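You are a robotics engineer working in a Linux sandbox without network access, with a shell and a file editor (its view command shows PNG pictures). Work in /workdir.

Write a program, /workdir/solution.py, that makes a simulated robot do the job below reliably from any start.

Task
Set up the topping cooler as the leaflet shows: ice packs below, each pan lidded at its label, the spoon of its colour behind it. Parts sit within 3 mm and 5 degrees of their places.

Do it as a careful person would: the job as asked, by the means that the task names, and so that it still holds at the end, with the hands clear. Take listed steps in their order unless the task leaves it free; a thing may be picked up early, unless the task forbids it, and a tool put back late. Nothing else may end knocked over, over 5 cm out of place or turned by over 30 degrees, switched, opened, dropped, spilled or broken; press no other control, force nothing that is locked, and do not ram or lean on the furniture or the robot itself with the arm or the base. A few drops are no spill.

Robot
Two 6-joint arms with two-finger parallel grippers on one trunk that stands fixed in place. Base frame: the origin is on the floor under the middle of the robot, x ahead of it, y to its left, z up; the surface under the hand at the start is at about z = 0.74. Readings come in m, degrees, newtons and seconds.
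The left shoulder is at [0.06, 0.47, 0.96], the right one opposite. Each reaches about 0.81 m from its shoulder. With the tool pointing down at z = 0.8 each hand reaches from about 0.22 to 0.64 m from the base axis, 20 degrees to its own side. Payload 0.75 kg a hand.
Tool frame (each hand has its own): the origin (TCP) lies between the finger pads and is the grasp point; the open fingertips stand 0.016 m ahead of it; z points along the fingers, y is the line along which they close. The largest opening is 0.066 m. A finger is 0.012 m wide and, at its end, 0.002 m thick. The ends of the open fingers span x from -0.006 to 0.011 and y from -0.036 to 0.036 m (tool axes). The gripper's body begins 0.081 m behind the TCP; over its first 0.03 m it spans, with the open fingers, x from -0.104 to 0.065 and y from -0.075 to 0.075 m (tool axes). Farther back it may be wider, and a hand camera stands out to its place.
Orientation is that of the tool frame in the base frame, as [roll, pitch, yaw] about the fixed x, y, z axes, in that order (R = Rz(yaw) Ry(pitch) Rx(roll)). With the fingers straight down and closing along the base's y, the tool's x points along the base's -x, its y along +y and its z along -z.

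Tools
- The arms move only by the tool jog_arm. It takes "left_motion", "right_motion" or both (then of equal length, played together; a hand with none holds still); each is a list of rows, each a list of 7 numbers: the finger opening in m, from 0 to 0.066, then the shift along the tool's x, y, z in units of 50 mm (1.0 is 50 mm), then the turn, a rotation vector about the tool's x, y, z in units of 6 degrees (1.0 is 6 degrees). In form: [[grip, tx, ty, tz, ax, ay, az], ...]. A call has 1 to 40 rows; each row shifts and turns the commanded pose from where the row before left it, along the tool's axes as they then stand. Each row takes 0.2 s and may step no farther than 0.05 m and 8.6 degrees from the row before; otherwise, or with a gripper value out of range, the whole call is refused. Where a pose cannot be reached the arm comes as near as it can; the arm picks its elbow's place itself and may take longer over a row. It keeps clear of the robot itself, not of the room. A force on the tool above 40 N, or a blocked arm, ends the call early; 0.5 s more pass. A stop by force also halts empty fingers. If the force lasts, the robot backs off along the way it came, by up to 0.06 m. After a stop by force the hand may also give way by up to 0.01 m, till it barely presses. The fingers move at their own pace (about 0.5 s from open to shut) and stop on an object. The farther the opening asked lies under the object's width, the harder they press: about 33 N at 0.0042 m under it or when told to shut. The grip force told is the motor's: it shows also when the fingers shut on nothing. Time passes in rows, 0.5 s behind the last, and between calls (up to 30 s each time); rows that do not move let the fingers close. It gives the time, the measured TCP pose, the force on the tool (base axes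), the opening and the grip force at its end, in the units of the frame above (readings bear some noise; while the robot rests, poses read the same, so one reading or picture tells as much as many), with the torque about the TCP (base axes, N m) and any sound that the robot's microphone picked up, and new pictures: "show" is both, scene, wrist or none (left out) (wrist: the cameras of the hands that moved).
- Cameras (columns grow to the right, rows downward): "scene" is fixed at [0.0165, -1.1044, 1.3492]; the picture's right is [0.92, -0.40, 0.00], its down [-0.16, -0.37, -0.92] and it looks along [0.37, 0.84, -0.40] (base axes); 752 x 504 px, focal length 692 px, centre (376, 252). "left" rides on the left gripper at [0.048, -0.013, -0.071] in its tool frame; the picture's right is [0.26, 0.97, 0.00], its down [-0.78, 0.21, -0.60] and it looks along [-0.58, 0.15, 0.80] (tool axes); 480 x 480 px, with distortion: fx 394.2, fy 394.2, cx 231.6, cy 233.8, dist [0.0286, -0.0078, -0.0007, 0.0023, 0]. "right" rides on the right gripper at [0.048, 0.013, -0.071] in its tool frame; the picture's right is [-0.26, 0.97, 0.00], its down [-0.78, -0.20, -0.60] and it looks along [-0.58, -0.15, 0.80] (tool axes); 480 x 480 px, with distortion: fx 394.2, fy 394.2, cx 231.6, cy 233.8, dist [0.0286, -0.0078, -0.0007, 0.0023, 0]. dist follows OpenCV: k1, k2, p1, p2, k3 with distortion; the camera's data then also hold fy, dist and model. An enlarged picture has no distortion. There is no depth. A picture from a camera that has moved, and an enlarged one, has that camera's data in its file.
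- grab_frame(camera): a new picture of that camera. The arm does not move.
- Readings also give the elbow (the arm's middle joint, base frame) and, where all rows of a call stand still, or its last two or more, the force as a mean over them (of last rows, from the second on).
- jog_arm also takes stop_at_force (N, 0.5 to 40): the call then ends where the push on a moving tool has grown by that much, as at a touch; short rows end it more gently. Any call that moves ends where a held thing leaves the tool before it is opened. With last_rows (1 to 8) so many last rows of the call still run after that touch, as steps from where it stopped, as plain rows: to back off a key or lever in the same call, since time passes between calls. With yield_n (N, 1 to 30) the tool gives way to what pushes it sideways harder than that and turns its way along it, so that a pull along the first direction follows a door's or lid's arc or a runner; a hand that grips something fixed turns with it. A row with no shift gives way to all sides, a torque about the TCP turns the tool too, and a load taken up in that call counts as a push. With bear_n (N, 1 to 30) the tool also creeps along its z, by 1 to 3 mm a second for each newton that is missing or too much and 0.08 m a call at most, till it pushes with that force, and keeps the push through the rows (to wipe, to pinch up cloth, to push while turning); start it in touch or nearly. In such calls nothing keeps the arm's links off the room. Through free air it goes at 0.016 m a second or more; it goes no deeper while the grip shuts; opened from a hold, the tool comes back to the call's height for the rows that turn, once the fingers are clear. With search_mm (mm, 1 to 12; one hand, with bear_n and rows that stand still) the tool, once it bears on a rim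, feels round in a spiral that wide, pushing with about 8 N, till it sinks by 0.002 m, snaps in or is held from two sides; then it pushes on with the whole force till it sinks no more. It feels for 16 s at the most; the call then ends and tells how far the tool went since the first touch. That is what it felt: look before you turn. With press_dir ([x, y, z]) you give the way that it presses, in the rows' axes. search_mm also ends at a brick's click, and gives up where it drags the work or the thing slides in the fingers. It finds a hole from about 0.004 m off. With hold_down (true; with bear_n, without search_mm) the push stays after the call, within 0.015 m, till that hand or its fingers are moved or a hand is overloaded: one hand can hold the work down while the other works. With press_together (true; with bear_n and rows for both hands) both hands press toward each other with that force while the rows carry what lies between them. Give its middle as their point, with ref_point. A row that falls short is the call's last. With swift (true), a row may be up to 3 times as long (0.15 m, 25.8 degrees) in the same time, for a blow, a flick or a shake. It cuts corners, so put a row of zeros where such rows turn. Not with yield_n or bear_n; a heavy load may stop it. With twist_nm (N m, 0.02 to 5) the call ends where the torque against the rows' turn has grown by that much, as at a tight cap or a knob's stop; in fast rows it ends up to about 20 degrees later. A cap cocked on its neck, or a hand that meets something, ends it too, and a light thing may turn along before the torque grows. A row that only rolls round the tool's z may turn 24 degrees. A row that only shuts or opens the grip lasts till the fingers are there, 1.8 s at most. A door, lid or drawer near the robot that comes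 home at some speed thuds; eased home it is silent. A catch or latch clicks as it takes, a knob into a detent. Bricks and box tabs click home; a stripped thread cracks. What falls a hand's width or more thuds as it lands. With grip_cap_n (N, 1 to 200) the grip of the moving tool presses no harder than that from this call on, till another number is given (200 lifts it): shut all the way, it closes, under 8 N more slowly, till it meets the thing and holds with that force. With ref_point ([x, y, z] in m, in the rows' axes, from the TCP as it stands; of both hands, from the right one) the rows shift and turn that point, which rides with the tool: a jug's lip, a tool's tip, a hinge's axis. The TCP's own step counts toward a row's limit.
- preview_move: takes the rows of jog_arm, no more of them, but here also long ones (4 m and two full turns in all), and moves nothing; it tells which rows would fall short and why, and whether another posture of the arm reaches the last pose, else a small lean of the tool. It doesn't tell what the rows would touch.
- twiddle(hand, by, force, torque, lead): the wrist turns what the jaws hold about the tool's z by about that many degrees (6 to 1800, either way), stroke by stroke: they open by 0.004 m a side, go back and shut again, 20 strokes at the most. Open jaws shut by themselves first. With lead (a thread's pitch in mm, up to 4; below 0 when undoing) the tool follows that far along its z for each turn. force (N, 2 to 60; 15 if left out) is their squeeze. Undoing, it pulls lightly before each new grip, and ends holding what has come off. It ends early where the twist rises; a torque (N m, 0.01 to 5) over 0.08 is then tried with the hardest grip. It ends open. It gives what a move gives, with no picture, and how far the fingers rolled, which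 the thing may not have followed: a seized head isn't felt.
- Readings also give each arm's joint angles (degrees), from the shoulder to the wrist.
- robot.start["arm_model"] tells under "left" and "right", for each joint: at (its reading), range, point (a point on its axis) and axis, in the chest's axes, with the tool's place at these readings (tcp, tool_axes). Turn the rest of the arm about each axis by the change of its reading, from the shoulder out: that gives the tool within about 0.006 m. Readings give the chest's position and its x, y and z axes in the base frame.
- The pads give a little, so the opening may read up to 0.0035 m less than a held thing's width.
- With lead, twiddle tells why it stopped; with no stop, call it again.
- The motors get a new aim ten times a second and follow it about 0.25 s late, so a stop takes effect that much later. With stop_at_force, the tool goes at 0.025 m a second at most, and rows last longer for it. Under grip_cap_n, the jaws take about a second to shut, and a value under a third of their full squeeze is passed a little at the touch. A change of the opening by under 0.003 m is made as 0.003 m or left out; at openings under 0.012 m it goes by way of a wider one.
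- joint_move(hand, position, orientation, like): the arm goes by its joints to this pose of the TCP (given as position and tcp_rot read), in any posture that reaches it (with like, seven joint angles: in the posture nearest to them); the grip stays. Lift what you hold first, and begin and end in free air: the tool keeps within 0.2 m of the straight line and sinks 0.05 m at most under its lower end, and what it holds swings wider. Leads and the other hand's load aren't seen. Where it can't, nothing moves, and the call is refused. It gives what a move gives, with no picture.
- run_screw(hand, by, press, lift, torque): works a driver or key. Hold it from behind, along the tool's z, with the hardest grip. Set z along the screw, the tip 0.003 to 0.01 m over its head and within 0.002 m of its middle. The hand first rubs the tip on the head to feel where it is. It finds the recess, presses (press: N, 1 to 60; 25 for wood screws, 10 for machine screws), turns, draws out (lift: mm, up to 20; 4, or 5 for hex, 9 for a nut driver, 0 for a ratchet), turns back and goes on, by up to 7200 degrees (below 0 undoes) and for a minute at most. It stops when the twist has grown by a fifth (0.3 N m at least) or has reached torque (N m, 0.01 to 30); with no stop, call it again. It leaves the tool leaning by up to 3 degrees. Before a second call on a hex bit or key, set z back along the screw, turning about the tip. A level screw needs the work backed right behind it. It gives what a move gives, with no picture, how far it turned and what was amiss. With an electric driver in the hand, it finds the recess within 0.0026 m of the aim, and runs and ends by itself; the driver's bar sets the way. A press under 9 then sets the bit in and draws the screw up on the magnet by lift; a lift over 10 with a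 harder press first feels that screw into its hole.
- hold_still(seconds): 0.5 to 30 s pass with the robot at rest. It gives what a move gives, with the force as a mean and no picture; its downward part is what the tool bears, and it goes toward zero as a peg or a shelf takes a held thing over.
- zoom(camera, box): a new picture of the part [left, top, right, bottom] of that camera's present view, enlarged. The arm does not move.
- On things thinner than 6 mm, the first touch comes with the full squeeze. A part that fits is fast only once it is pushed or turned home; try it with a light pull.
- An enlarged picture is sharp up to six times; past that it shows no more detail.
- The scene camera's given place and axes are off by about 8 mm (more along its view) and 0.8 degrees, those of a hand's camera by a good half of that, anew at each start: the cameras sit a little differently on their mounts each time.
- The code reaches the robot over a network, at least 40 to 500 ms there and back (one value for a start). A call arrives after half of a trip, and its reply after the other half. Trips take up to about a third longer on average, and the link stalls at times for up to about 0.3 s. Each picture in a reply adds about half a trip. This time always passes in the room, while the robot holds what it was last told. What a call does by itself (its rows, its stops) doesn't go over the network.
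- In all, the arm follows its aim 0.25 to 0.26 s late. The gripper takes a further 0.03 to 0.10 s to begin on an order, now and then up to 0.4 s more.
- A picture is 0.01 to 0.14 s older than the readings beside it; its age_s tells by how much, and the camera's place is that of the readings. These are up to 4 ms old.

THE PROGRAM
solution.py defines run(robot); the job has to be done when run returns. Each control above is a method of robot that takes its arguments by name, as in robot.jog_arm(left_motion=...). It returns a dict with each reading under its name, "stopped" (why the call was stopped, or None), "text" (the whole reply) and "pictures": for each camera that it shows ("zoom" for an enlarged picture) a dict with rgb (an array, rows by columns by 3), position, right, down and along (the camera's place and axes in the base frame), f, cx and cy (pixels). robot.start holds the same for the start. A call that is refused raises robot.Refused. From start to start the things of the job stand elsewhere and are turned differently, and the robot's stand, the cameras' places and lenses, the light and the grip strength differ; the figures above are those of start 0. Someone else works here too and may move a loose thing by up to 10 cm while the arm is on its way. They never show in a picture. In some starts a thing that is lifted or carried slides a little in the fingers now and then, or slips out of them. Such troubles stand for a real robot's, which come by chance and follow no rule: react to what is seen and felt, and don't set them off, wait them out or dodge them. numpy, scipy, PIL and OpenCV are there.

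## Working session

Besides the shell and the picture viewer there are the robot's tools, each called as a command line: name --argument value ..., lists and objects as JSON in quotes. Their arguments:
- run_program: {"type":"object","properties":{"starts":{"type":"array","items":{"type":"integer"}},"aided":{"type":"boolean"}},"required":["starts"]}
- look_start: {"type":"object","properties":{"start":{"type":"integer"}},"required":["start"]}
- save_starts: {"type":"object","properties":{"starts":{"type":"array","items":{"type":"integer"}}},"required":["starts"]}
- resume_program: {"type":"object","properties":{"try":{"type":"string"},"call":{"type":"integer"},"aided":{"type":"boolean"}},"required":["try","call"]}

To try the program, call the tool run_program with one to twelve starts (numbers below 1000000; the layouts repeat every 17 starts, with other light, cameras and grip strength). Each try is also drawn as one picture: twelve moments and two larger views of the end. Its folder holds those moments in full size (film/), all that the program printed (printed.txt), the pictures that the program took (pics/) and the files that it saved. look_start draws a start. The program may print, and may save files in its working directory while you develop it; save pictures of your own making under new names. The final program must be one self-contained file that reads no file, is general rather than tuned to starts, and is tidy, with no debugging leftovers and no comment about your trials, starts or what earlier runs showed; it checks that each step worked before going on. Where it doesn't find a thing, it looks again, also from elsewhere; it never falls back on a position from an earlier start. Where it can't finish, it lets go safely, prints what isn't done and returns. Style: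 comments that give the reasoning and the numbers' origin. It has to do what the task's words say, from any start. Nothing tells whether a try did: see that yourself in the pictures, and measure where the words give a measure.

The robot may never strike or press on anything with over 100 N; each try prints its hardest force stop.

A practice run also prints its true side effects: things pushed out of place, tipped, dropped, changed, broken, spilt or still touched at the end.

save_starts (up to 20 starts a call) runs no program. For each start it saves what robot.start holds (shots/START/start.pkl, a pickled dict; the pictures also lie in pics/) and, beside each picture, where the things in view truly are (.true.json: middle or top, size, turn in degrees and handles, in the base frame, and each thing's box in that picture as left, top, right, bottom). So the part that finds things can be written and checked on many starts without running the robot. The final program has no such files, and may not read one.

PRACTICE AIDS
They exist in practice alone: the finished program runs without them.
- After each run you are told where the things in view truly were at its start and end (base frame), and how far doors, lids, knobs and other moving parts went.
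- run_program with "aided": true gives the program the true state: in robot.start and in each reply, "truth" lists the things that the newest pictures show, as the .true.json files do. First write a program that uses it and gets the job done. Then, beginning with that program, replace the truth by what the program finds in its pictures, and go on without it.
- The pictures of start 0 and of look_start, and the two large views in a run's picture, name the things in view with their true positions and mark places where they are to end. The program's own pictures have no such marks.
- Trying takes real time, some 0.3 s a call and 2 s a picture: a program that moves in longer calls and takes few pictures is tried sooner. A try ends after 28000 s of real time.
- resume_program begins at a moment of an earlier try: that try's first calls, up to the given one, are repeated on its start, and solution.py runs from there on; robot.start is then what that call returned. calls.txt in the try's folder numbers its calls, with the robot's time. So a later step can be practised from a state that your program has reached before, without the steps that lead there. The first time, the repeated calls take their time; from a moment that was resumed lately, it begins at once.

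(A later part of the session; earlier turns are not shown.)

```bash
cd /workdir && ls && ls dev && wc -l src/* && cat build.sh && cat dev/ice6.py && cat dev/ice7.py
```

```text
build.sh
dev
pics
runs
shots
solution.py
src
src_013
src_022
src_023
src_024
src_025b
src_033
src_036
src_037
src_040
start0
after.py
after2.py
bad.sh
base.py
cal.pkl
calp.py
calq.py
cases.pkl
chk40.py
crowd.py
e1.py
e10.py
e11.py
e12.py
e13.py
e14.py
e15.py
e2.py
e3.py
e4.py
e5.py
e6.py
e7.py
e8.py
e9.py
ends40.png
err5.pkl
fails.pkl
fails0.pkl
farframes.pkl
fc.py
fcases.pkl
fe.py
final_040.py
fix1.py
fix2.py
fix3.py
fix4.py
fix5.py
fix6.py
fixdata.pkl
fl.py
fv.py
hooks.py
ice1.py
ice2.py
ice3.py
ice4.py
ice40.png
ice4_034_start20.pkl
ice4_042_start103.pkl
ice5.py
ice6.py
ice6_pan_041_start103.pkl
ice6_pan_042_start103.pkl
ice7.py
lib.py
m0.png
m1.png
m101.png
m12.png
m2.png
m3.png
mc.py
mc1.py
mc2.py
mc3.py
mc4.py
mc5.py
models.py
mont.py
mounts.npy
mounts.py
moves.py
o.pkl
o1.txt
o2.txt
off.py
place.py
plot.py
pop.py
r101.py
r101b.py
scenes.py
sum.sh
t1.py
t10.py
t11.py
t12.py
t13.py
t14.py
t15.py
t16.py
t17.py
t18.py
t19.py
t2.py
t20.py
t21.py
t22.py
t23.py
t24.py
t25.py
t26.py
t27.py
t28.py
t29.py
t3.py
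t30.py
t31.py
t32.py
t33.py
t34.py
t35.py
t36.py
t37.py
t38.py
t39.py
t4.py
t40.py
t41.py
t42.py
t43.py
t44.py
t45.py
t46.py
t47.py
t48.py
t49.py
t5.py
t50.py
t6.py
t7.py
t8.py
t9.py
vis.py
   157 src/p1_geometry.py
   225 src/p2_shapes.py
    78 src/p3_belief.py
   177 src/p4_vision.py
   225 src/p5_arm.py
   405 src/p6_world.py
   368 src/p7_search.py
   279 src/p8_plan.py
   283 src/p9a_hands.py
   409 src/p9b_job.py
  2606 total
#!/bin/bash
cd /workdir; if [ -n "$1" ]; then cat src/p[1-9]*.py dev/hooks.py dev/$1.py > solution.py; else cat src/p[1-9]*.py > solution.py; fi
import sys; folders=sys.argv[1:]; sys.argv=sys.argv[:1]
exec(open('/workdir/dev/ice1.py').read())
Thing.lowest=-np.inf
measure=_measure; World.fit=_fit
def holder_look(variant,world,views,holder):
    arm=world.arms[views[0].camera]; deep=True
    doubts=standing(0.3,0.08),standing(0.3,0.08),standing(4,2)
    if variant=='old' or not deep: r=measure(world,views[::-1],holder,*doubts,limp=arm)
    elif variant=='scene': r=measure(world,views[1:],holder,doubts[0],doubts[2])
    elif variant=='nolimp': r=measure(world,views[::-1],holder,doubts[0],doubts[2])
    elif variant=='narrow':
        r=measure(world,views[1:],holder,doubts[0],doubts[2]); measure(world,views[:1],holder,np.zeros(6))
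    for part in world.things:
        if part.holder is holder: measure(world,views[:1],part,sigmas(np.array([0.2,0.2,0]),np.array([0,0,0.1])))
    return r
out=[]
for folder in folders:
    L=open(f'/workdir/runs/{folder}/log.txt').read().split('\n'); cases=[]; pics=None
    for l in L:
        if l.startswith('leg call') and KIND in l and '-> seat' in l: pics=[]
        elif pics is not None and l.startswith('   picture'): pics.append((int(l.split()[1]),l.split()[2]))
        elif pics is not None and l.startswith('  OFF') and KIND in l: cases.append(pics[:-2]); pics=None
        elif l.startswith(('LEG','PRINT')): pics=None
    if not cases: continue
    start,cs=calls(folder,cases[-1][-1][0]+2)
    for pics in cases:
        res={}
        for variant in ('old','scene','narrow','nolimp'):
            job=load(folder,f'pic{pics[0][0]:04d}'); w=job.world; thing=[t for t in w.things if t.in_hand()][0]; arm=thing.holder
            for a in w.arms.values():
                if not hasattr(a,'fix_cov'): a.fix,a.fix_cov=np.zeros(12),np.diag(np.r_[sigmas(1.5,0.15),sigmas(1,0.15)]**2); a.read=a.fk(a.joints)
            share=0.4; flags=''
            for n in range(pics[0][0],pics[-1][0]+1):
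                kind,kw,rep=cs[n]
                if 'camera' not in kw:
                    for a in w.arms.values(): a.note(rep)
                    continue
                p=dict(list(rep['pictures'].values())[0]); p['rgb']=cv2.imdecode(p['rgb'],1)
                if kw['camera']!='scene':
                    if n>pics[0][0]: arm.note_picture(p)
                    views=[View(p,arm.name,w.readings())]; continue
                views.append(View(p,'scene',w.readings()))
                flags+=str(holder_look(variant if flags else 'old',w,views,job.cooler))[0]
                measure(w,views,thing,GRIPPED*share,SLID/2,SLID,limp=arm); share=0.2
            n=pics[-1][0]; ts=[t for k in (n,n-1) for t in cs[k][2].get('truth') or []]
            c=[t for k in range(n,0,-1) if cs[k][2] for t in cs[k][2].get('truth') or [] if t['name']=='topping cooler'][0]; C=on_table(*c['centre'][:2],(c['yaw']+90)*DEG); seat=job.seats[thing]; want=apply(C@seat,thing.shape.middle)
            t=min([t for t in ts if t['name']==NAMES[thing.name]],key=lambda t:np.linalg.norm(t['centre']-want))
            res[variant]=(C[:3,:3].T@(t['centre']-want)-job.offset(thing)[0])/MM; res[variant+'f']=flags
        out.append((folder,arm.name,round(seat[1,3]*1000),res))
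        print(folder,arm.name[0],round(seat[1,3]*1000),*[f"{res[v]} {res[v+'f']}" for v in('old','scene','narrow','nolimp')],flush=True)
pickle.dump(out,open(f'/workdir/dev/ice6_{KIND}_{folders[0]}.pkl','wb'))
import pickle,numpy as np,glob,sys
np.set_printoptions(precision=1,suppress=True)
for kind in sys.argv[1:]:
    o=[r for f in glob.glob(f'/workdir/dev/ice6_{kind}_*.pkl') for r in pickle.load(open(f,'rb'))]
    V=('old','scene','narrow','nolimp')
    for v in V:
        e=np.array([r[v] for *_,r in o]); h=np.hypot(*e[:,:2].T); print(kind,v,len(e),'mean',e.mean(0),'rms xy',np.sqrt((h**2).mean()).round(2),'rms z',np.sqrt((e[:,2]**2).mean()).round(2),'top',np.sort(h)[-6:],'lost',sum('F' in r[v+'f'] for *_,r in o))
```

```bash
cd /workdir && grep -n "def look_at_holder" -A75 src/*.py | head -200
```

```text
src/p9a_hands.py:46:def look_at_holder(world, views, holder, but=None):
src/p9a_hands.py-47-    """Measure the cooler or the stand, which is loose too, and the parts that are in it."""
src/p9a_hands.py-48-    arm, slight, wide = world.arms[views[0].camera], standing(0.3, 0.08), standing(4, 2)
src/p9a_hands.py-49-    if holder.kind == 'cooler' and arm.tool()[2, 3] < TABLE + RIM * MM:
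src/p9a_hands.py-50-        # Down in the well the hand sees only an edge or two of it, and those in its own shadow.
src/p9a_hands.py-51-        seen = measure(world, views[1:], holder, slight, wide)
src/p9a_hands.py-52-    else:
src/p9a_hands.py-53-        seen = measure(world, views[::-1], holder, slight, slight, wide, limp=arm)
src/p9a_hands.py-54-    if seen is False:
src/p9a_hands.py-55-        raise Lost(holder)
src/p9a_hands.py-56-    for part in world.things:
src/p9a_hands.py-57-        if part.holder is holder and part is not but:
src/p9a_hands.py-58-            measure(world, views[:1], part, sigmas(np.array([0.2, 0.2, 0]), np.array([0, 0, 0.1])))
src/p9a_hands.py-59-
src/p9a_hands.py-60-
src/p9a_hands.py-61-def doubts_in_holder(thing, share):
src/p9a_hands.py-62-    """A part on its seat can only shift and turn, a spoon also lean; a part off its seat may lie anyhow."""
src/p9a_hands.py-63-    level = sigmas(np.array([1.5, 1.5, 0.1]), np.array([0.1, 0.1, 2]))
src/p9a_hands.py-64-    return (sigmas(1.5, 2) if thing.kind == 'spoon' else level) * share, sigmas(2, 3), sigmas(4, 8)
src/p9a_hands.py-65-
src/p9a_hands.py-66-
src/p9a_hands.py-67-def look_at_part(world, arm, thing, share):
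src/p9a_hands.py-68-    """Measure a thing that is not held, after what it stands in.
src/p9a_hands.py-69-
src/p9a_hands.py-70-    From close by the hand sees only a few of the cooler's many parallel edges, so there the scene
src/p9a_hands.py-71-    camera has to look too.
src/p9a_hands.py-72-    """
src/p9a_hands.py-73-    views, doubts = [world.picture(arm.name)], (standing(2, 2) * share, standing(7, 7))
src/p9a_hands.py-74-    if (thing.holder or thing).kind == 'cooler':
src/p9a_hands.py-75-        views.append(from_aside(world, thing))
src/p9a_hands.py-76-    if thing.holder:
src/p9a_hands.py-77-        look_at_holder(world, views, thing.holder, thing)
src/p9a_hands.py-78-        doubts = doubts_in_holder(thing, share)
src/p9a_hands.py-79-    seen = measure(world, views, thing, *doubts)
src/p9a_hands.py-80-    if seen is False or (seen is None and not thing.holder):
src/p9a_hands.py-81-        raise Lost(thing)
src/p9a_hands.py-82-
src/p9a_hands.py-83-
src/p9a_hands.py-84-def look_at_load(world, arm, share, cooler=None):
src/p9a_hands.py-85-    """Measure the part in the fingers, and with it the cooler, so that the arm's errors cancel.
src/p9a_hands.py-86-    False if the part does not show there."""
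src/p9a_hands.py-87-    thing, views = arm.load, [world.picture(arm.name)]
src/p9a_hands.py-88-    if cooler:
src/p9a_hands.py-89-        views.append(from_aside(world, thing))
src/p9a_hands.py-90-        look_at_holder(world, views, cooler)
src/p9a_hands.py-91-    seen = measure(world, views, thing, GRIPPED * share, SLID / 2, SLID, limp=arm)
src/p9a_hands.py-92-    return seen is not False or bool(measure(world, views, thing, SWUNG))
src/p9a_hands.py-93-
src/p9a_hands.py-94-
src/p9a_hands.py-95-def inspect(world, arm, cooler, latest=None):
src/p9a_hands.py-96-    """Measure the parts in the cooler; the latest must show.  The scene camera looks along the
src/p9a_hands.py-97-    cooler, so a hand looks from above or, to see if the spoons lean sideways, from the front."""
src/p9a_hands.py-98-    parts = sorted((t for t in world.things if t.holder is cooler), key=lambda t: -t.rank)
src/p9a_hands.py-99-    views = look_down(world, arm, cooler, 0.18 * any(part.kind == 'spoon' for part in parts)) or [world.picture(arm.name)]
src/p9a_hands.py-100-    views.insert(0, from_aside(world, cooler, 0.27))
src/p9a_hands.py-101-    if not measure(world, views, cooler, standing(1, 0.3), standing(4, 2)):
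src/p9a_hands.py-102-        raise Lost(cooler)
src/p9a_hands.py-103-    for part in parts:
src/p9a_hands.py-104-        if part is latest:
src/p9a_hands.py-105-            if not measure(world, views, part, *doubts_in_holder(part, 1)):
src/p9a_hands.py-106-                raise Lost(part)
src/p9a_hands.py-107-        elif part.kind not in ('lid', 'spoon'):
src/p9a_hands.py-108-            measure(world, views, part, doubts_in_holder(part, 0.3)[0])
src/p9a_hands.py-109-        elif measure(world, views, part, *doubts_in_holder(part, 0.3)) is False:
src/p9a_hands.py-110-            raise Lost(part)    # these lie on top, where a falling part may knock them off
src/p9a_hands.py-111-
src/p9a_hands.py-112-
src/p9a_hands.py-113-# ---------------------------------------------------------------------------- taking and placing
src/p9a_hands.py-114-
src/p9a_hands.py-115-def descend(world, arm, over, start, end):
src/p9a_hands.py-116-    """Go down from one height to another in stages, lest the hand stray or lean on something."""
src/p9a_hands.py-117-    for height in np.linspace(start, end, int((start - end) / (13 * MM)) + 2)[1:]:
src/p9a_hands.py-118-        if world.settle(arm, over(height), 1.6 * MM, 3) > 4 * MM and world.settle(arm, over(height), 3 * MM, 2) > 4 * MM:
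src/p9a_hands.py-119-            raise Blocked(f'something is in the way of the {arm.name} hand')
src/p9a_hands.py-120-
src/p9a_hands.py-121-
```

```bash
cd /workdir && nproc && sed -n 1,45p src/p9a_hands.py && sed -n 120,283p src/p9a_hands.py
```

```text
2
# ---------------------------------------------------------------------------- measuring parts

# How a part may lie off its grip, along and about the tool's axes: the flat pads square it up, but
# it can swing about the line between them, and slide along them.
GRIPPED = sigmas(np.array([1.5, 0.4, 1.5]), np.array([1.0, 3, 1.0]))
SLID = sigmas(np.array([6, 0.6, 6]), np.array([1.5, 9, 1.5]))
SWUNG = sigmas(np.array([8, 2, 8]), np.array([5, 20, 5]))


def measure(world, views, thing, *doubts, limp=None):
    """Measure a thing afresh, granting it the first of the doubts, or a later one if that fits
    clearly better.  They hold about the fingertips if it is held, else in level axes.  With the
    later ones, the arm 'limp' may also be farther off than usual.  The first view may settle on
    the wrong one of two close edges, so the views are tried in both orders.

    False, with nothing changed, if it does not show there; None if too little of it is in sight to tell.
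    """
    before, needed, outcome, hidden = world.belief.snapshot(), thing.proof, None, True
    about = (inv(thing.estimate.value) @ pose(TIPS * 0.6) if thing.in_hand()
             else pose(rotation=thing.pose()[:3, :3].T))
    for doubt, order in itertools.product(doubts, (1, -1)[:len(views)]):
        world.belief.forget(thing.estimate, doubt, about, keep=1)
        if limp and doubt is not doubts[0]:
            world.belief.forget(limp.sway, 3 * Arm.SWAY, keep=1)
        fits = [fit for fit in (world.fit(view, thing, learn=True) for view in views[::order]) if fit]
        hidden = hidden and all(fit.count < 40 for fit in fits)
        if any(fit.support > SUPPORT[thing.kind] for fit in fits) and thing.height() > thing.lowest:
            counts, supports = np.array([(fit.count, fit.support) for fit in fits]).T
            score = np.average(supports, weights=np.sqrt(counts))
            if score > needed:
                # With more freedom some more edges are met by chance, the more so the fewer there are.
                needed, outcome = score + 0.03 + 0.4 / np.sqrt(counts.sum()), world.belief.snapshot()
        world.belief.restore(before)
        if needed > 0.75:       # nothing will fit clearly better
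            break
    world.belief.restore(outcome or before)
    return True if outcome else None if hidden else False


def apart(A, B):
    """Distance and angle between two poses."""
    step = between(A, B)
    return np.linalg.norm(step[:3]), np.linalg.norm(step[3:])




def squared(T, grip, tool):
    """The pose that a part at T takes as the flat pads close on it: square to them, and centred."""
    middle, across = apply(T @ grip.tool, TIPS), tool[:3, 1]
    turn = np.cross((T @ grip.tool)[:3, 1], across)
    centring = across * ((tool[:3, 3] - middle) @ across)
    return pose(middle + centring, rot(unit(turn) * np.arcsin(np.linalg.norm(turn)))) @ shifted(T, -middle)


def grasp(world, thing, stance):
    """Shut the fingers on a thing.  False, with the hand over its place, if it is not as the plan had it."""
    arm, grip = stance.arm, stance.grip
    approach = inv(stance.thing) @ arm.fk(stance.joints)

    def over(height):
        return shifted(thing.pose() @ approach, UP * height)

    def as_planned(share):
        look_at_part(world, arm, thing, share)
        distance, angle = apart(stance.thing, thing.pose())
        return distance < 6 * MM and angle < 6 * DEG

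    world.home(world.other(arm))
    world.set_fingers(arm, grip.opening)
    world.travel(arm, arm.ik(over(LOOK), np.sign(stance.joints[4])))
    if not as_planned(1):
        return False
    world.settle(arm, over(NEAR), 2 * MM, 4)
    if not as_planned(0.4):
        return False
    world.settle(arm, over(NEAR), 1.6 * MM, 4)
    descend(world, arm, over, NEAR, 0)
    if not as_planned(0.4):
        rise(world, arm)
        return False
    world.settle(arm, over(0), 1.6 * MM, 3)
    world.set_fingers(arm, 0)
    # The pads give by up to 3.5 mm; a part that is gripped askew reads wider.
    if not grip.width - 6 * MM < arm.opening < (grip.width + grip.opening) / 2:
        world.set_fingers(arm, grip.opening)
        raise Lost(thing, 'was missed by the fingers')
    return True


def rise(world, arm):
    """Take the open fingers up, slowly while they are still beside what they held."""
    start = arm.tool()
    world.slide(arm, shifted(start, UP * NEAR), 8 * MM)
    world.slide(arm, shifted(start, UP * LOOK))


def drag(world, thing, stance, place):
    """Slide a thing over the counter to another place.  False if it is not as the plan had it."""
    if not grasp(world, thing, stance):
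        return False
    arm, bias = stance.arm, stance.arm.bias
    T, start = thing.pose(), arm.tool()
    end = place @ inv(stance.thing) @ start
    try:
        world.slide(arm, end, 3 * MM)
        world.settle(arm, end, 4 * MM, 9)
        # The arm is sprung by the pull; left so, it would jerk as the fingers open.
        arm.bias, arm.sense = bias, np.zeros(6)
        world.follow(arm, [arm.true_joints()])
    finally:
        arm.bias, T = bias, arm.tool() @ inv(start) @ T
        world.hand_over(thing, None, standing(3, 3), on_table(*T[:2, 3], yaw_of(T)))
        world.set_fingers(arm, stance.grip.opening)
    rise(world, arm)
    return True


def take(world, thing, stance):
    """Pick a part up, if it is as the plan had it."""
    arm, grip = stance.arm, stance.grip
    if not grasp(world, thing, stance):
        return
    T, tool, lift = thing.pose(), arm.tool(), ENTRY[thing.kind][0] * MM if thing.holder else 0.03
    world.hand_over(thing, arm, sigmas(0.3, 0.3), squared(T, grip, tool))
    arm.grip = grip._replace()
    world.slide(arm, shifted(tool, UP * lift))
    if not look_at_load(world, arm, 1):
        thing.estimate.value = inv(tool) @ T        # it may be wedged just as it lay
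        look_at_load(world, arm, 1)


def wedged(thing):
    """Is a held part more than 8 degrees off square?  The pads then hold it by its corners only."""
    return thing.in_hand() and np.abs(thing.estimate.value[1, :2]).max() < np.cos(8 * DEG)


def let_go(world, arm, holder):
    """Open the fingers, as wide as there is room, and rise clear."""
    obstacles, kind, grip = world.obstacles(), arm.load.kind, arm.grip
    world.hand_over(arm.load, holder, sigmas(0.5, 0.5))
    roomy = world.distances(arm.body(arm.true_joints(), grip.opening)[0], obstacles, floor=False).min() > 3 * MM
    if kind == 'spoon' and holder:
        # It stands on a round tip, and only friction on the slot's back rim keeps it from tipping
        # sideways.  So the fingers first guide it, with 1.2 mm of play, till it has sunk against that.
        world.set_fingers(arm, grip.width + 2.4 * MM)
        world.robot.hold_still(seconds=1)
    world.set_fingers(arm, grip.opening if roomy else grip.width + SLACK)
    rise(world, arm)


def sunk(thing, rest):
    """Where a part that is let go comes to lie: as high and as level as at 'rest'."""
    T, middle = thing.pose(), thing.shape.middle
    turn = T[:3, :3] @ rest[:3, :3].T
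    R = rot_z(np.arctan2(turn[1, 0], turn[0, 0])) @ rest[:3, :3]
    return pose(np.r_[apply(T, middle)[:2], apply(rest, middle)[2]] - R @ middle, R)


def put(world, thing, stance, cooler=None, seat=None):
    """Set a held part down: on its seat in the cooler, or else on the counter."""
    arm = thing.holder
    local = inv(cooler.pose()) @ stance.thing if cooler else None

    def goal():
        return cooler.pose() @ local if cooler else stance.thing

    def over(height):
        # A spoon's tip is at its front face; it is aimed 2 mm back, toward the slot's middle.
        back = np.clip((height - 0.04) / 0.015, 0, 1) * 2 * MM * (thing.kind == 'spoon')
        return shifted(goal() @ pose((back, 0, 0)), UP * height) @ inv(thing.estimate.value)

    def look(share):
        if not look_at_load(world, arm, share, cooler) and cooler:
            thing.proof *= 0.98     # it may be the light that is poor
            raise Trouble(f'the {thing.name} does not show in the fingers')

    high, low, hover = np.array(ENTRY[thing.kind] if cooler else (30, 12, 1.2)) * MM
    world.home(world.other(arm))
    world.travel(arm, arm.ik(over(high), np.sign(stance.joints[4])))
    look(0.4)
    if cooler:
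        world.settle(arm, over((high + low) / 2), 2 * MM, 4)
        world.settle(arm, over(low), 1.5 * MM, 4)
        look(0.2)
    world.settle(arm, over(low), (1.2 if cooler else 2) * MM, 12)
    # What is learnt while the part may rub on its guides does not hold for the way back.
    bias = arm.bias
    try:
        descend(world, arm, over, low, hover)
        for _ in range(3 if cooler else 0):
            world.settle(arm, over(hover), 1.0 * MM, 5)
            look(0.2)
            # If the part rests on something, each degree more of lead presses it with some 20 N.
            if world.settle(arm, over(hover), 1.3 * MM, 0) < 1.3 * MM or np.abs(arm.bias - bias)[:3].max() > 0.8 * DEG:
                break
    except Blocked:
        if cooler:      # else the part has met the counter early, and may as well be let go
            raise
    finally:
        arm.bias = bias
    rest = goal() if cooler is None else cooler.pose() @ seat
    rest = sunk(thing, rest @ pose(rotation=rot_y(2 * DEG)) if cooler and thing.kind == 'spoon' else rest)
    let_go(world, arm, cooler)
    world.hand_over(thing, cooler, sigmas(0.3, 0.2), rest)
    if cooler:      # a fit that sinks it by more than the cameras' error has taken the wrong edges
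        thing.lowest = thing.height() - 2 * MM
```

```bash
cd /workdir && cat src/p9b_job.py; cat dev/ice1.py
```

```text
# ---------------------------------------------------------------------------- the job

LIMIT = 2.9     # mm; the task allows 3
RADIUS = 0.145  # from the cooler's middle to its corners
LEANING = 2.1 * MM      # a spoon leans back against its slot, which puts its middle this far off


def match_colours(shares):
    """The order of the three colours that suits three sightings best; None if one is unclear."""
    if None in shares:
        return None
    order = max(itertools.permutations(COLOURS), key=lambda o: sum(s[c] for s, c in zip(shares, o)))
    return order if all(s[c] > 0.3 for s, c in zip(shares, order)) else None


def cheapest(drags):
    """Stance and end of the cheapest of some (cost, stance, end); None for both if there is none."""
    return min(drags, key=lambda d: d[0], default=(0, None, None))[1:]


class Job:
    def __init__(self, robot):
        self.world = World(robot)
        self.faults = (Trouble, robot.Refused, ValueError, np.linalg.LinAlgError)
        self.cooler, self.views = None, []
        self.seats, self.under = {}, {}     # for each part, in order: its seat, and the parts it covers
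        self.limits = {}                    # for each seated part: how many mm off it may get before it is redone

    # ---- getting to know the counter

    def in_turn(self, look):
        """The pictures that look(arm) takes with each empty hand, while the other is parked."""
        world, views = self.world, []
        for arm in world.arms.values():
            if not arm.load:
                world.home(world.other(arm))
                views += look(arm)
                world.home(arm)
        return views

    def look_again(self, attempt):
        """New pictures of the whole counter, from other places with each attempt."""
        def look(arm):
            views = look_round(self.world, arm, (0, 0.06, -0.05)[attempt])
            return views + (look_down(self.world, arm, self.cooler) if self.seats and self.cooler.found() else [])
        self.views = self.in_turn(look)

    def insist(self, what, find):
        """The result of find() on the pictures at hand, or else on new ones."""
        for attempt in (1, 2, None):
            found = find()
            if found:
                return found
            if attempt is None:
                raise Trouble(f'{what() if callable(what) else what} cannot be found')
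            self.look_again(attempt)

    def search(self, thing, views):
        return locate(self.world, views, thing, on_counter(self.world, views, thing))

    def calibrate(self):
        """Calibrate cameras and arms on the cooler, anew if it does not stand still meanwhile."""
        world = self.world
        self.cooler = cooler = world.add('cooler', None, NOWHERE, sigmas(1, 1))
        blank = world.belief.snapshot()
        for attempt in range(3):
            world.belief.restore(blank)
            first = world.picture('scene')
            self.look_again(attempt)
            if not all(calibrate_mount(world, arm, self.views) for arm in world.arms.values()):
                continue
            ignorant = world.belief.snapshot()
            # Till the arms are calibrated, their pictures disagree by centimetres.
            if not any(self.search(cooler, [v for v in self.views if v.camera == name]) for name in world.arms):
                continue
            close = self.in_turn(lambda arm: look_all_round(world, arm, cooler.pose()[:3, 3] + UP * 0.05, 6))
            if (calibrate_arms(world, cooler, self.views + close, ignorant) and calibrate_scene(world, cooler)
                    and measure(world, [first], cooler, np.zeros(6)) is not False):
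                return close
        raise Trouble('the arms cannot be calibrated on the cooler')

    def discover(self):
        """Find the leaflet and the loose things.  What is found no longer confuses the search for
        the rest, so each set of pictures is gone through twice."""
        wanted = ([('leaflet', None), ('frame', None)] + [('pan', colour) for colour in COLOURS]
                  + [('ice pack', None)] * 2 + [('stand', None)] + [('lid', None)] * 3)
        missing = [self.world.add(kind, colour, NOWHERE, sigmas(1, 1)) for kind, colour in wanted]

        def find():
            for _ in range(2):
                missing[:] = [thing for thing in missing if not self.search(thing, self.views)]
            return not missing
        self.insist(lambda: ', '.join(f'the {thing.name}' for thing in missing), find)

    def find_spoons(self, stand):
        """The spoons stand in the three slots of their stand, 5 mm up, and lean back by 5 degrees."""
        world = self.world
        if np.cos(yaw_of(stand.pose())) < 0:    # the stand looks the same from both sides; the spoons face the robot
            world.hand_over(stand, None, standing(1, 0.5), stand.pose() @ HALF_TURN)
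        slots = [stand.pose() @ pose(np.array([x - 1.7, 0, 5]) * MM, rot_y(5 * DEG)) for x in (-45, 0, 45)]
        handle = np.array([(0, y, z) for y in (-2, 0, 2) for z in range(60, 125, 6)]) * MM
        colours = self.insist("the spoons' colours", lambda: match_colours(
            [colour_at(world, self.views, apply(T, handle)) for T in slots]))
        for colour, T in zip(colours, slots):
            world.hand_over(world.add('spoon', colour, T, sigmas(1, 1)), stand, sigmas(1, 1.5))

    def survey(self):
        """Find everything, read the labels, and give each part its seat."""
        world, close = self.world, self.calibrate()
        self.discover()
        self.find_spoons(world.all('stand')[0])
        world.ceiling = TABLE

        # The coloured bands lie 12 mm over and under a label's middle.
        places = (-PITCH, 0, PITCH)
        bands = [np.array([(-90.7, y + k, z) for k in range(-28, 29, 7) for z in (33, 57)]) * MM for y in places]
        labels = self.insist("the labels' colours", lambda: match_colours(
            [colour_at(world, self.views + close, apply(self.cooler.pose(), band)) for band in bands]))

        def row(kind, x, ys, z, yaw=0):
            # Of parts that are all alike the nearest go first, which clears the way to the others.
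            things = sorted(world.all(kind), key=lambda t: labels.index(t.colour) if t.colour else t.pose()[0, 3])
            self.seats.update({t: pose(np.array([x, y, z]) * MM, rot_z(yaw * DEG)) for t, y in zip(things, ys)})
            return things

        packs = row('ice pack', WELL, (-58, 58), FLOOR, 90)
        frame, = row('frame', WELL, (0,), LEDGE, 90)
        pans = row('pan', WELL, places, LEDGE - 22)
        lids = row('lid', WELL, places, LEDGE + 32)
        row('spoon', SLOTS, places, SLOT_FLOOR)
        self.under = {frame: packs, **{pan: [frame] for pan in pans}, **{lid: [pan] for lid, pan in zip(lids, pans)}}

    # ---- when something goes wrong

    def back_off(self):
        """Bring hands that are down among the things straight up, and give stopped arms a known command."""
        world = self.world
        for arm in world.arms.values():
            for _ in range(4):
                above = shifted(arm.tool(), UP * 0.025)
                q = arm.ik(above, arm.bend())
                room = world.room(arm, arm.true_joints(), world.obstacles(), world.keep_off(world.other(arm)))
                if room > 0.012 or q is None or not arm.allowed(q, arm.SPARE / 2):
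                    break
                world.slide(arm, above)
            if not arm.synced:
                world.synchronise(arm)

    def guesses(self, thing, last):
        """Where a lost thing may be.  A part may also have fallen on its seat, back into its slot, or
        on top of something; the likeliest such place is looked at from close by."""
        world = self.world
        found = on_counter(world, self.views, thing)
        if thing not in self.seats:
            return [(last, standing(3, 2))] + found
        aside = [from_aside(world, self.cooler, 0.4)]
        place = apply(tumbled(world, self.views + aside, thing, last[:3, 3], 0.24)[0][0], thing.shape.middle)
        self.views += self.in_turn(lambda arm: look_all_round(world, arm, place, 2))
        views = self.views + aside
        for T in (last, thing.taken_from, self.cooler.pose() @ self.seats[thing]):
            shares = colour_at(world, views, apply(T, coloured_points(thing)), thing)
            if shares and shares[colour_of(thing)] > 0.5:
                found.append((T, sigmas(2, 3)))
        return found + tumbled(world, views, thing, place, 0.08)

    def find_again(self, thing):
        world, last = self.world, thing.pose()
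        world.hand_over(thing, None, sigmas(1, 1), NOWHERE)
        thing.proof *= 0.96     # it may be the light that is poor
        world.ceiling = world.CEILING
        self.look_again(0)

        def find():
            guesses = self.guesses(thing, last)
            return locate(world, self.views, thing, guesses)
        self.insist(f'the {thing.name}', find)
        world.ceiling = TABLE
        if thing.kind == 'stand' and thing.pose()[:3, 0] @ last[:3, 0] < 0:
            world.hand_over(thing, None, standing(1, 0.5), thing.pose() @ HALF_TURN)
        for holder in [self.cooler] + world.all('stand') if thing in self.seats else ():
            over = apply(inv(holder.pose()) @ thing.pose(), thing.shape.middle) - holder.shape.middle
            if (np.abs(over) < holder.shape.bounds[1] - holder.shape.middle)[:2].all():
                world.hand_over(thing, holder, sigmas(0.5, 0.7))

    def recover(self, trouble):
        """Get clear and find what is lost.  That may run into trouble of its own."""
        lost = []
        for _ in range(4):
            print(f'{trouble}; trying again')
            if isinstance(trouble, Lost) and trouble.thing not in lost:
                lost.append(trouble.thing)
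            try:
                self.back_off()
                while lost:
                    self.find_again(lost[0])
                    lost.pop(0)
                return
            except Trouble as further:
                trouble = further
        raise trouble

    def finish(self):
        """Set down what a hand holds, and park both."""
        world = self.world
        for arm in world.arms.values():
            for _ in range(3):
                try:
                    self.back_off()
                    if arm.load:
                        world.ceiling = TABLE
                        put(world, arm.load, Planner(world, arm.load, []).plan([], 0).give)
                    world.home(arm)
                    break
                except self.faults as trouble:
                    print(trouble)

    # ---- the cooler

    def awkwardness(self, place):
        """What the hardest spoon would cost to put in, with the cooler at that place and otherwise complete."""
        worst = 0
        for spoon in self.world.all('spoon'):
            planner = Planner(self.world, spoon, [])
            planner.obstacles = [(t.shape, inv(place @ T)) for t, T in [(self.cooler, np.eye(4)), *self.seats.items()]
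                                 if t is not spoon]
            gives = planner.gives(releases('spoon', place @ self.seats[spoon]), planner.grips)
            # Out of reach, the nearer to a shoulder the better.
            far = min(np.linalg.norm((place @ self.seats[spoon])[:3, 3] - arm.shoulder) for arm in self.world.arms.values())
            worst = max(worst, min([s.cost + s.grip.cost for s in gives], default=50 * far))
        return worst

    def crowding(self, place):
        """What the loose parts beside the cooler would cost to take, with it at that place and, as
        a pull is not exact, 5 mm closer to them.  A part that no hand gets at outweighs any spoon."""
        cost = 0
        for thing in self.seats:
            toward = (thing.pose() - self.cooler.pose())[:3, 3] * (1, 1, 0)
            if np.linalg.norm(toward) < 2 * RADIUS:
                planner = Planner(self.world, thing, [])
                stances = planner.stances(thing.pose(), planner.grips, LOOK)
                for closer, most in ((0, 100), (5 * MM, 10)):
                    planner.obstacles = [(self.cooler.shape, inv(shifted(place, closer * unit(toward))))]
                    cost += min([most] + [s.cost + s.grip.cost for s in planner.best(stances, True, 5)])
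        return cost

    def better_move(self):
        """The shift and turn of the cooler that is most worth its while, also if only 4/5 of it is made.
        It stays well inside the 50 mm and 30 degrees that the task allows."""
        C, best, planner = self.cooler.pose(), np.zeros(6), Planner(self.world, self.cooler, [])
        bound, crowded = self.awkwardness(C), self.crowding(C)
        for length, angle, yaw in itertools.product((0.02, 0.028, 0.036), (0, -25, 25, -50, 50), range(-21, 22, 7)):
            move = np.r_[-length * rot_z(angle * DEG)[:, 0], 0, 0, yaw * DEG]
            cost = 0.5 + 60 * length + abs(yaw) / 10
            if cost + 1.5 < bound and planner.slides_freely(C @ twist(move)):       # no spoon costs less than 1.5
                cost += max(self.awkwardness(C @ twist(move * share)) for share in (0.8, 1))
                if cost < bound:
                    cost += max(self.crowding(C @ twist(move)) - crowded, 0)
                if cost < bound:
                    bound, best = cost, move
        return best

    def pulls(self, move, setbacks):
        """(cost, stance, pose at the end) for the pulls that do most of a move of the cooler.

        It slides on its corners, RADIUS from its middle, so a pull turns it by lever x shift / RADIUS^2.
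        """
        planner, wanted = Planner(self.world, self.cooler, setbacks), move[[0, 1, 5]] * (1, 1, RADIUS)
        for stance in planner.takes(1000):
            x, y = apply(stance.grip.tool, TIPS)[:2] / RADIUS
            locked = unit((y, -x, 1))       # the way that it cannot be moved by this grip
            made = wanted - locked * (locked @ wanted)
            end = stance.thing @ twist(np.r_[made[:2], 0, 0, 0, made[2] / RADIUS])
            if np.linalg.norm(made) > 5 * MM and planner.keeps_hold(stance, end) and planner.slides_freely(end):
                yield abs(locked @ wanted) / (3 * MM) + stance.cost, stance, end

    def draw_near(self):
        """The spoon slots lie at the very end of the arms' reach, or beyond it, where the arms are
        limp.  So the empty cooler is drawn a little nearer if that helps much."""
        world, cooler, setbacks = self.world, self.cooler, []
        place = cooler.pose() @ twist(self.better_move())
        enough = self.awkwardness(place) + 0.7
        for _ in range(8):
            move = between(cooler.pose(), place)
            if (np.linalg.norm(move[:2]) < 9 * MM and abs(move[5]) < 6 * DEG and self.awkwardness(cooler.pose()) < enough
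                    and self.crowding(cooler.pose()) < self.crowding(place) + 10):
                return
            stance, end = cheapest(self.pulls(move, setbacks))
            if stance is None:
                return
            try:
                if drag(world, cooler, stance, end):
                    inspect(world, stance.arm, cooler)
            except Trouble as trouble:
                setbacks.append((stance.joints, 4))
                self.recover(trouble)
                if apart(place, cooler.pose())[0] > 0.05:       # someone has put it elsewhere
                    place = cooler.pose() @ twist(self.better_move())
                    enough = self.awkwardness(place) + 0.7

    # ---- the parts

    def offset(self, thing):
        """How far a part's middle is off its place, in the cooler's axes, and by how much the part is turned."""
        T, seat, middle = inv(self.cooler.pose()) @ thing.pose(), self.seats[thing], thing.shape.middle
        turns = (np.eye(4),) if thing.kind == 'spoon' else (np.eye(4), HALF_TURN)
        return apply(T, middle) - apply(seat, middle), min(apart(seat @ turn, T)[1] for turn in turns)

    def base(self, thing):
        """A lid has to suit both the cooler and its pan, so this is how far its pan is off."""
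        return self.offset(self.under[thing][0])[0] * (1, 1, 0) if thing.kind == 'lid' else np.zeros(3)

    def seated(self, thing, limit):
        """Is a part within that many mm and 4.5 degrees?  Up to 1.5 mm of height are the cameras' error."""
        way, angle = self.offset(thing)
        way[2] = max(abs(way[2]) - 1.5 * MM, 0)
        if thing.kind == 'spoon' and abs(way[0] - LEANING) < 1.2 * MM:
            way[0] = LEANING
        distance = max(np.linalg.norm(way), np.linalg.norm(way - self.base(thing)))
        return thing.holder is self.cooler and distance < limit * MM and angle < 4.5 * DEG

    def bring(self, thing):
        """Take a part and put it down, as often as it takes to have it on its seat.

        Of the task's 3 mm, one is at first kept for the measurement's error and for nudges by later
        parts.  Less for a spoon, which has to lean 2 mm back against its slot.
        """
        world, seat, setbacks = self.world, self.seats[thing], []
        limit, failures = 2.2 if thing.kind == 'spoon' else 1.8, 0
        for attempt in range(40):
            if self.seated(thing, min(limit, LIMIT)):
                self.limits[thing] = min(limit + 0.5, LIMIT)    # one look differs from the next by less
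                return
            if not thing.in_hand():
                failures = 0
                if thing.holder is None and self.wanting()[0] is not thing:
                    return      # an earlier part has been knocked off its seat
            # A part that is wedged, or twice does not go in, is set aside and taken anew.
            aside = failures > 1 or wedged(thing)
            targets = [] if aside else releases(thing.kind, self.cooler.pose() @ shifted(seat, self.base(thing) / 2))
            planner = Planner(world, thing, setbacks)
            leg = planner.plan(targets, patience=5 + attempt)
            if leg:
                stance = leg.give if thing.in_hand() else leg.take
            else:
                stance, end = cheapest(planner.fetches())
                if stance is None or sum(cost for _, cost in setbacks) > 20:
                    raise Trouble(f'no hand can take the {thing.name}')
            try:
                if not leg:
                    if drag(world, thing, stance, end):
                        setbacks.append((stance.joints, 4))
                        look_at_part(world, stance.arm, thing, 1)
                elif not thing.in_hand():
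                    take(world, thing, stance)
                elif leg.final:
                    put(world, thing, stance, self.cooler, seat)
                    setbacks.append((stance.joints, 0.5))
                    limit += 0.25
                    inspect(world, stance.arm, self.cooler, thing)
                else:
                    put(world, thing, stance)
                    look_at_part(world, stance.arm, thing, 1)
                    if failures > 1:
                        inspect(world, stance.arm, self.cooler)
            except Trouble as trouble:
                setbacks.append((stance.joints, 1 if isinstance(trouble, Lost) else 4))
                failures += 1
                self.recover(trouble)
        raise Trouble(f'the {thing.name} could not be seated')

    def unfinished(self):
        return [thing for thing in self.seats if not self.seated(thing, LIMIT)]

    def wanting(self):
        """The parts, in their order, that are off their seats and that nothing covers yet."""
        covered = [t for top, under in self.under.items() if top.holder is self.cooler for t in under]
        return [thing for thing in self.seats if thing.holder is not self.cooler
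                or not (thing in covered or self.seated(thing, self.limits.get(thing, LIMIT)))]

    def work(self):
        """Bring each part in its turn, and again if it is pushed off while nothing covers it yet.
        When all are in, each hand has a last look."""
        world, inspectors = self.world, []
        self.draw_near()
        for _ in range(3 * len(self.seats)):
            if self.wanting():
                self.bring(self.wanting()[0])
                inspectors = list(world.arms.values())
            elif inspectors:
                arm = inspectors.pop()
                try:
                    world.home(world.other(arm))
                    inspect(world, arm, self.cooler)
                except Trouble as trouble:
                    self.recover(trouble)


def run(robot):
    job = Job(robot)
    try:
        job.survey()
        job.work()
    except job.faults as trouble:
        print(f'Giving up: {trouble}')
    job.finish()
    if not job.seats:
        print('Not done: nothing has been put into the cooler')
    elif job.unfinished():
        print('Not done, as they are not in their places:', ', '.join(thing.name for thing in job.unfinished()))
import sys, glob, os, time, types, re
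os.chdir('/tmp')
src=''.join(open(f).read() for f in sorted(glob.glob('/workdir/src/p[1-9]*.py')))
exec(src+open('/workdir/dev/hooks.py').read())
np.set_printoptions(precision=1,suppress=True,linewidth=200)
def load(folder,name):
    L=Loader(open(f'/workdir/runs/{folder}/state/{name}.pkl','rb')); L.robot=types.SimpleNamespace(); return L.load()
def calls(folder,upto):
    f=open(f'/workdir/runs/{folder}/calls.pkl','rb'); start=pickle.load(f); out=[None]
    while len(out)<=upto:
        try: out.append(pickle.load(f))
        except EOFError: break
    return start,out
KIND=os.environ.get('KIND','ice pack')
for folder in sys.argv[1:]:
    L=open(f'/workdir/runs/{folder}/log.txt').read().split('\n'); cases=[]; pics=None
    for l in L:
        if l.startswith('leg call') and KIND in l and '-> seat' in l: pics=[]
        elif pics is not None and l.startswith('   picture'): pics.append((int(l.split()[1]),l.split()[2]))
        elif pics is not None and l.startswith('  OFF') and KIND in l: cases.append((pics,l)); pics=None
        elif l.startswith(('LEG','PRINT')): pics=None
    if not cases: continue
    start,cs=calls(folder,cases[-1][0][-1][0]+2)
    for pics,l in cases:
        rows=[]
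        for n,cam in pics:
            job=load(folder,f'pic{n:04d}'); w=job.world
            t=[t for t in w.things if t.in_hand()]
            if t: name=t[0].name; idx=w.things.index(t[0]); arm=t[0].holder.name; grip=t[0].estimate.value; hover=(n,job)
        n,job=hover; thing=job.world.things[idx]; seat=job.seats[thing]
        def truth(ns):
            c=p=None
            for k in ns:
                for t in cs[k][2].get('truth') or []:
                    if t['name']=='topping cooler' and c is None: c=t
            if c is None: return np.full(3,np.nan),None
            C=on_table(*c['centre'][:2],(c['yaw']+90)*DEG); want=apply(C@seat,thing.shape.middle)
            ts=[t for k in ns for t in cs[k][2].get('truth') or [] if t['name']==NAMES[name]]
            t=min(ts,key=lambda t:np.linalg.norm(t['centre']-want))
            return C[:3,:3].T@(t['centre']-want)/MM,t['tilt']
        d,a=job.offset(thing); T=inv(job.cooler.pose())@thing.pose()
        th,tilt=truth([n,n-1]); ta,_=truth([k for k,c in pics if k>n])
        m=re.search(r'\[(.*?)\]',l)
        print(folder[:3],folder.split('start')[1],arm[0],'seat',round(seat[1,3]*1000),'| hover bel',d/MM,'tilt',round(np.arccos(min(T[2,2],1))/DEG,1),'true',th,tilt,'| after true',ta,'meas',np.array(m[1].split(),float),flush=True)
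```

```bash
cd /workdir && (for K in frame lid spoon; do KIND=$K python3 dev/ice6.py 042_start{103,117,118,120,124,125} 034_start{20,24} > /tmp/r_${K}_a.txt 2>&1 & KIND=$K python3 dev/ice6.py 041_start{103,117,118,120} 034_start{27,28,34,35} > /tmp/r_${K}_b.txt 2>&1 ; wait; done) > /dev/null 2>&1 &
sleep 2; echo started
```

```text
started
```

```bash
cd /workdir && sleep 560; wc -l /tmp/r_*; tail -n 3 /tmp/r_*
```

```text
   8 /tmp/r_frame_a.txt
   8 /tmp/r_frame_b.txt
  25 /tmp/r_lid_a.txt
  30 /tmp/r_lid_b.txt
   9 /tmp/r_spoon_a.txt
   7 /tmp/r_spoon_b.txt
  87 total
==> /tmp/r_frame_a.txt <==
042_start125 l 0 [-0.  -0.1 -0.1] TTTT [ 0.  -0.1 -0.1] TTTT [-0.  -0.1 -0.1] TTTT [-0.  -0.1 -0.1] TTTT
034_start20 l 0 [-0.  -1.6  0.4] TTT [-0.1 -2.1  0.5] TTT [-0.  -1.6  0.4] TTT [-0.  -1.6  0.4] TTT
034_start24 r 0 [ 0.2 -0.6  0.1] TTTTT [-0.3 -2.1  1. ] TTTTT [-0.7 -2.7  1.4] TTTTT [ 0.2 -0.6  0.1] TTTTT

==> /tmp/r_frame_b.txt <==
034_start28 l 0 [-0.7 -0.4 -0.1] TTT [0.  0.1 0.1] TTT [-0.7 -0.4 -0.1] TTT [-0.7 -0.4 -0.1] TTT
034_start34 l 0 [0.2 0.3 0. ] TTT [ 0.2  0.4 -0. ] TTT [0.2 0.3 0. ] TTT [0.2 0.3 0. ] TTT
034_start35 l 0 [ 0.2  0.3 -0.4] TTT [ 0.3  0.3 -0.4] TTT [ 0.2  0.3 -0.4] TTT [ 0.2  0.3 -0.4] TTT

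==> /tmp/r_lid_a.txt <==
034_start24 r -79 [ 0.5 -0.3  1. ] TTT [ 0.4 -0.3  1.1] TTT [ 0.5 -0.3  1. ] TTT [ 0.5 -0.3  1. ] TTT
034_start24 r 0 [-0.4  0.   0.6] TTT [-0.6 -0.1  0.8] TTT [-0.4  0.   0.6] TTT [-0.4  0.   0.6] TTT
034_start24 r 79 [-0.5 -0.3  0.4] TTTTT [-0.7 -0.4  0.7] TTTTT [-0.5 -0.3  0.4] TTTTT [-0.5 -0.3  0.4] TTTTT

==> /tmp/r_lid_b.txt <==
034_start35 r -79 [ 0.2 -0.3  0.9] TTT [ 0.  -0.3  1. ] TTT [ 0.2 -0.3  0.9] TTT [ 0.2 -0.3  0.9] TTT
034_start35 r 0 [-0.4 -0.3  0.4] TTT [-0.4 -0.3  0.4] TTT [-0.4 -0.3  0.4] TTT [-0.4 -0.3  0.4] TTT
034_start35 l 79 [-0.3  0.2  0.8] TTTT [-0.4  0.   0.8] TTTT [-0.3  0.2  0.8] TTTT [-0.3  0.2  0.8] TTTT

==> /tmp/r_spoon_a.txt <==
042_start120 r -79 [-1.2 -0.5 -0.5] TTTT [-1.2 -0.5 -0.5] TTTT [-1.2 -0.5 -0.5] TTTT [-1.2 -0.5 -0.5] TTTT
042_start120 r 0 [-1.1 -0.5 -0.2] TTTTT [-0.7  0.  -1.1] TTTTT [-1.1 -0.5 -0.2] TTTTT [-0.5  0.3 -0.2] TTTTT
042_start120 r 0 [-1.  -0.4 -0.3] TTT [-1.  -0.4 -0.3] TTT [-1.  -0.4 -0.3] TTT [-1.  -0.4 -0.3] TTT

==> /tmp/r_spoon_b.txt <==
041_start117 l 0 [ 0.1 -0.3 -1.4] TTTTT [ 0.1 -0.5 -2.1] TTTTT [ 0.1 -0.3 -1.4] TTTTT [ 0.1 -0.3 -1.4] TTTTT
041_start117 l 79 [0.3 0.  1.4] TTTTT [-0.3  1.3  1.7] TTTTT [0.3 0.  1.4] TTTTT [0.3 0.  1.4] TTTTT
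041_start118 r -79 [-0.8  0.3  0.1] TTT [-0.8  0.3  0.1] TTT [-0.8  0.3  0.1] TTT [-0.8  0.3  0.1] TTT
```

```bash
cd /workdir && sleep 330; pgrep -f ice6.py; python3 dev/ice7.py pan frame lid spoon
```

```text
pan old 58 mean [ 0.3  0.4 -0.4] rms xy 2.27 rms z 1.06 top [4.3 4.5 4.6 5.1 7.8 9. ] lost 0
pan scene 58 mean [-0.   0.3 -0.1] rms xy 1.02 rms z 0.48 top [1.7 1.8 1.9 2.  2.2 3.2] lost 0
pan narrow 58 mean [ 0.   0.1 -0.2] rms xy 1.3 rms z 0.65 top [2.  2.1 2.9 3.4 3.4 5.1] lost 0
pan nolimp 58 mean [ 0.2  0.4 -0.3] rms xy 2.36 rms z 0.82 top [4.3 5.1 5.2 6.  7.8 9.2] lost 0
frame old 16 mean [-0.2 -0.1 -0.1] rms xy 0.79 rms z 0.38 top [0.7 0.8 0.9 0.9 1.6 1.7] lost 0
frame scene 16 mean [-0.1 -0.2  0.1] rms xy 0.94 rms z 0.38 top [0.7 0.7 1.1 1.4 2.1 2.1] lost 0
frame narrow 16 mean [-0.3 -0.3  0. ] rms xy 1.04 rms z 0.53 top [0.8 0.9 0.9 1.6 1.6 2.8] lost 0
frame nolimp 16 mean [-0.2 -0.2 -0.1] rms xy 0.71 rms z 0.37 top [0.7 0.8 0.9 0.9 0.9 1.6] lost 0
lid old 55 mean [-0.2 -0.2  0.8] rms xy 0.98 rms z 1.0 top [1.9 2.  2.  2.2 2.3 2.5] lost 0
lid scene 55 mean [-0.2 -0.2  0.6] rms xy 1.25 rms z 0.75 top [1.2 1.4 1.4 1.5 1.7 7.2] lost 0
lid narrow 55 mean [-0.1 -0.2  0.7] rms xy 1.59 rms z 0.88 top [2.  2.2 2.3 2.5 5.5 7.8] lost 0
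lid nolimp 55 mean [-0.1 -0.3  0.7] rms xy 1.38 rms z 0.84 top [1.3 1.9 2.  2.3 2.5 7.8] lost 0
spoon old 51 mean [-0.2 -0.1 -0. ] rms xy 1.03 rms z 0.9 top [1.6 1.6 1.7 1.7 1.7 1.9] lost 0
spoon scene 51 mean [-0.3 -0.1 -0.2] rms xy 1.07 rms z 0.87 top [1.6 1.6 1.7 1.7 1.8 1.9] lost 0
spoon narrow 51 mean [-0.3 -0.1 -0.1] rms xy 1.04 rms z 0.85 top [1.6 1.6 1.7 1.7 1.7 1.9] lost 0
spoon nolimp 51 mean [-0.2 -0.1 -0. ] rms xy 1.02 rms z 0.9 top [1.6 1.6 1.7 1.7 1.7 1.9] lost 0
```

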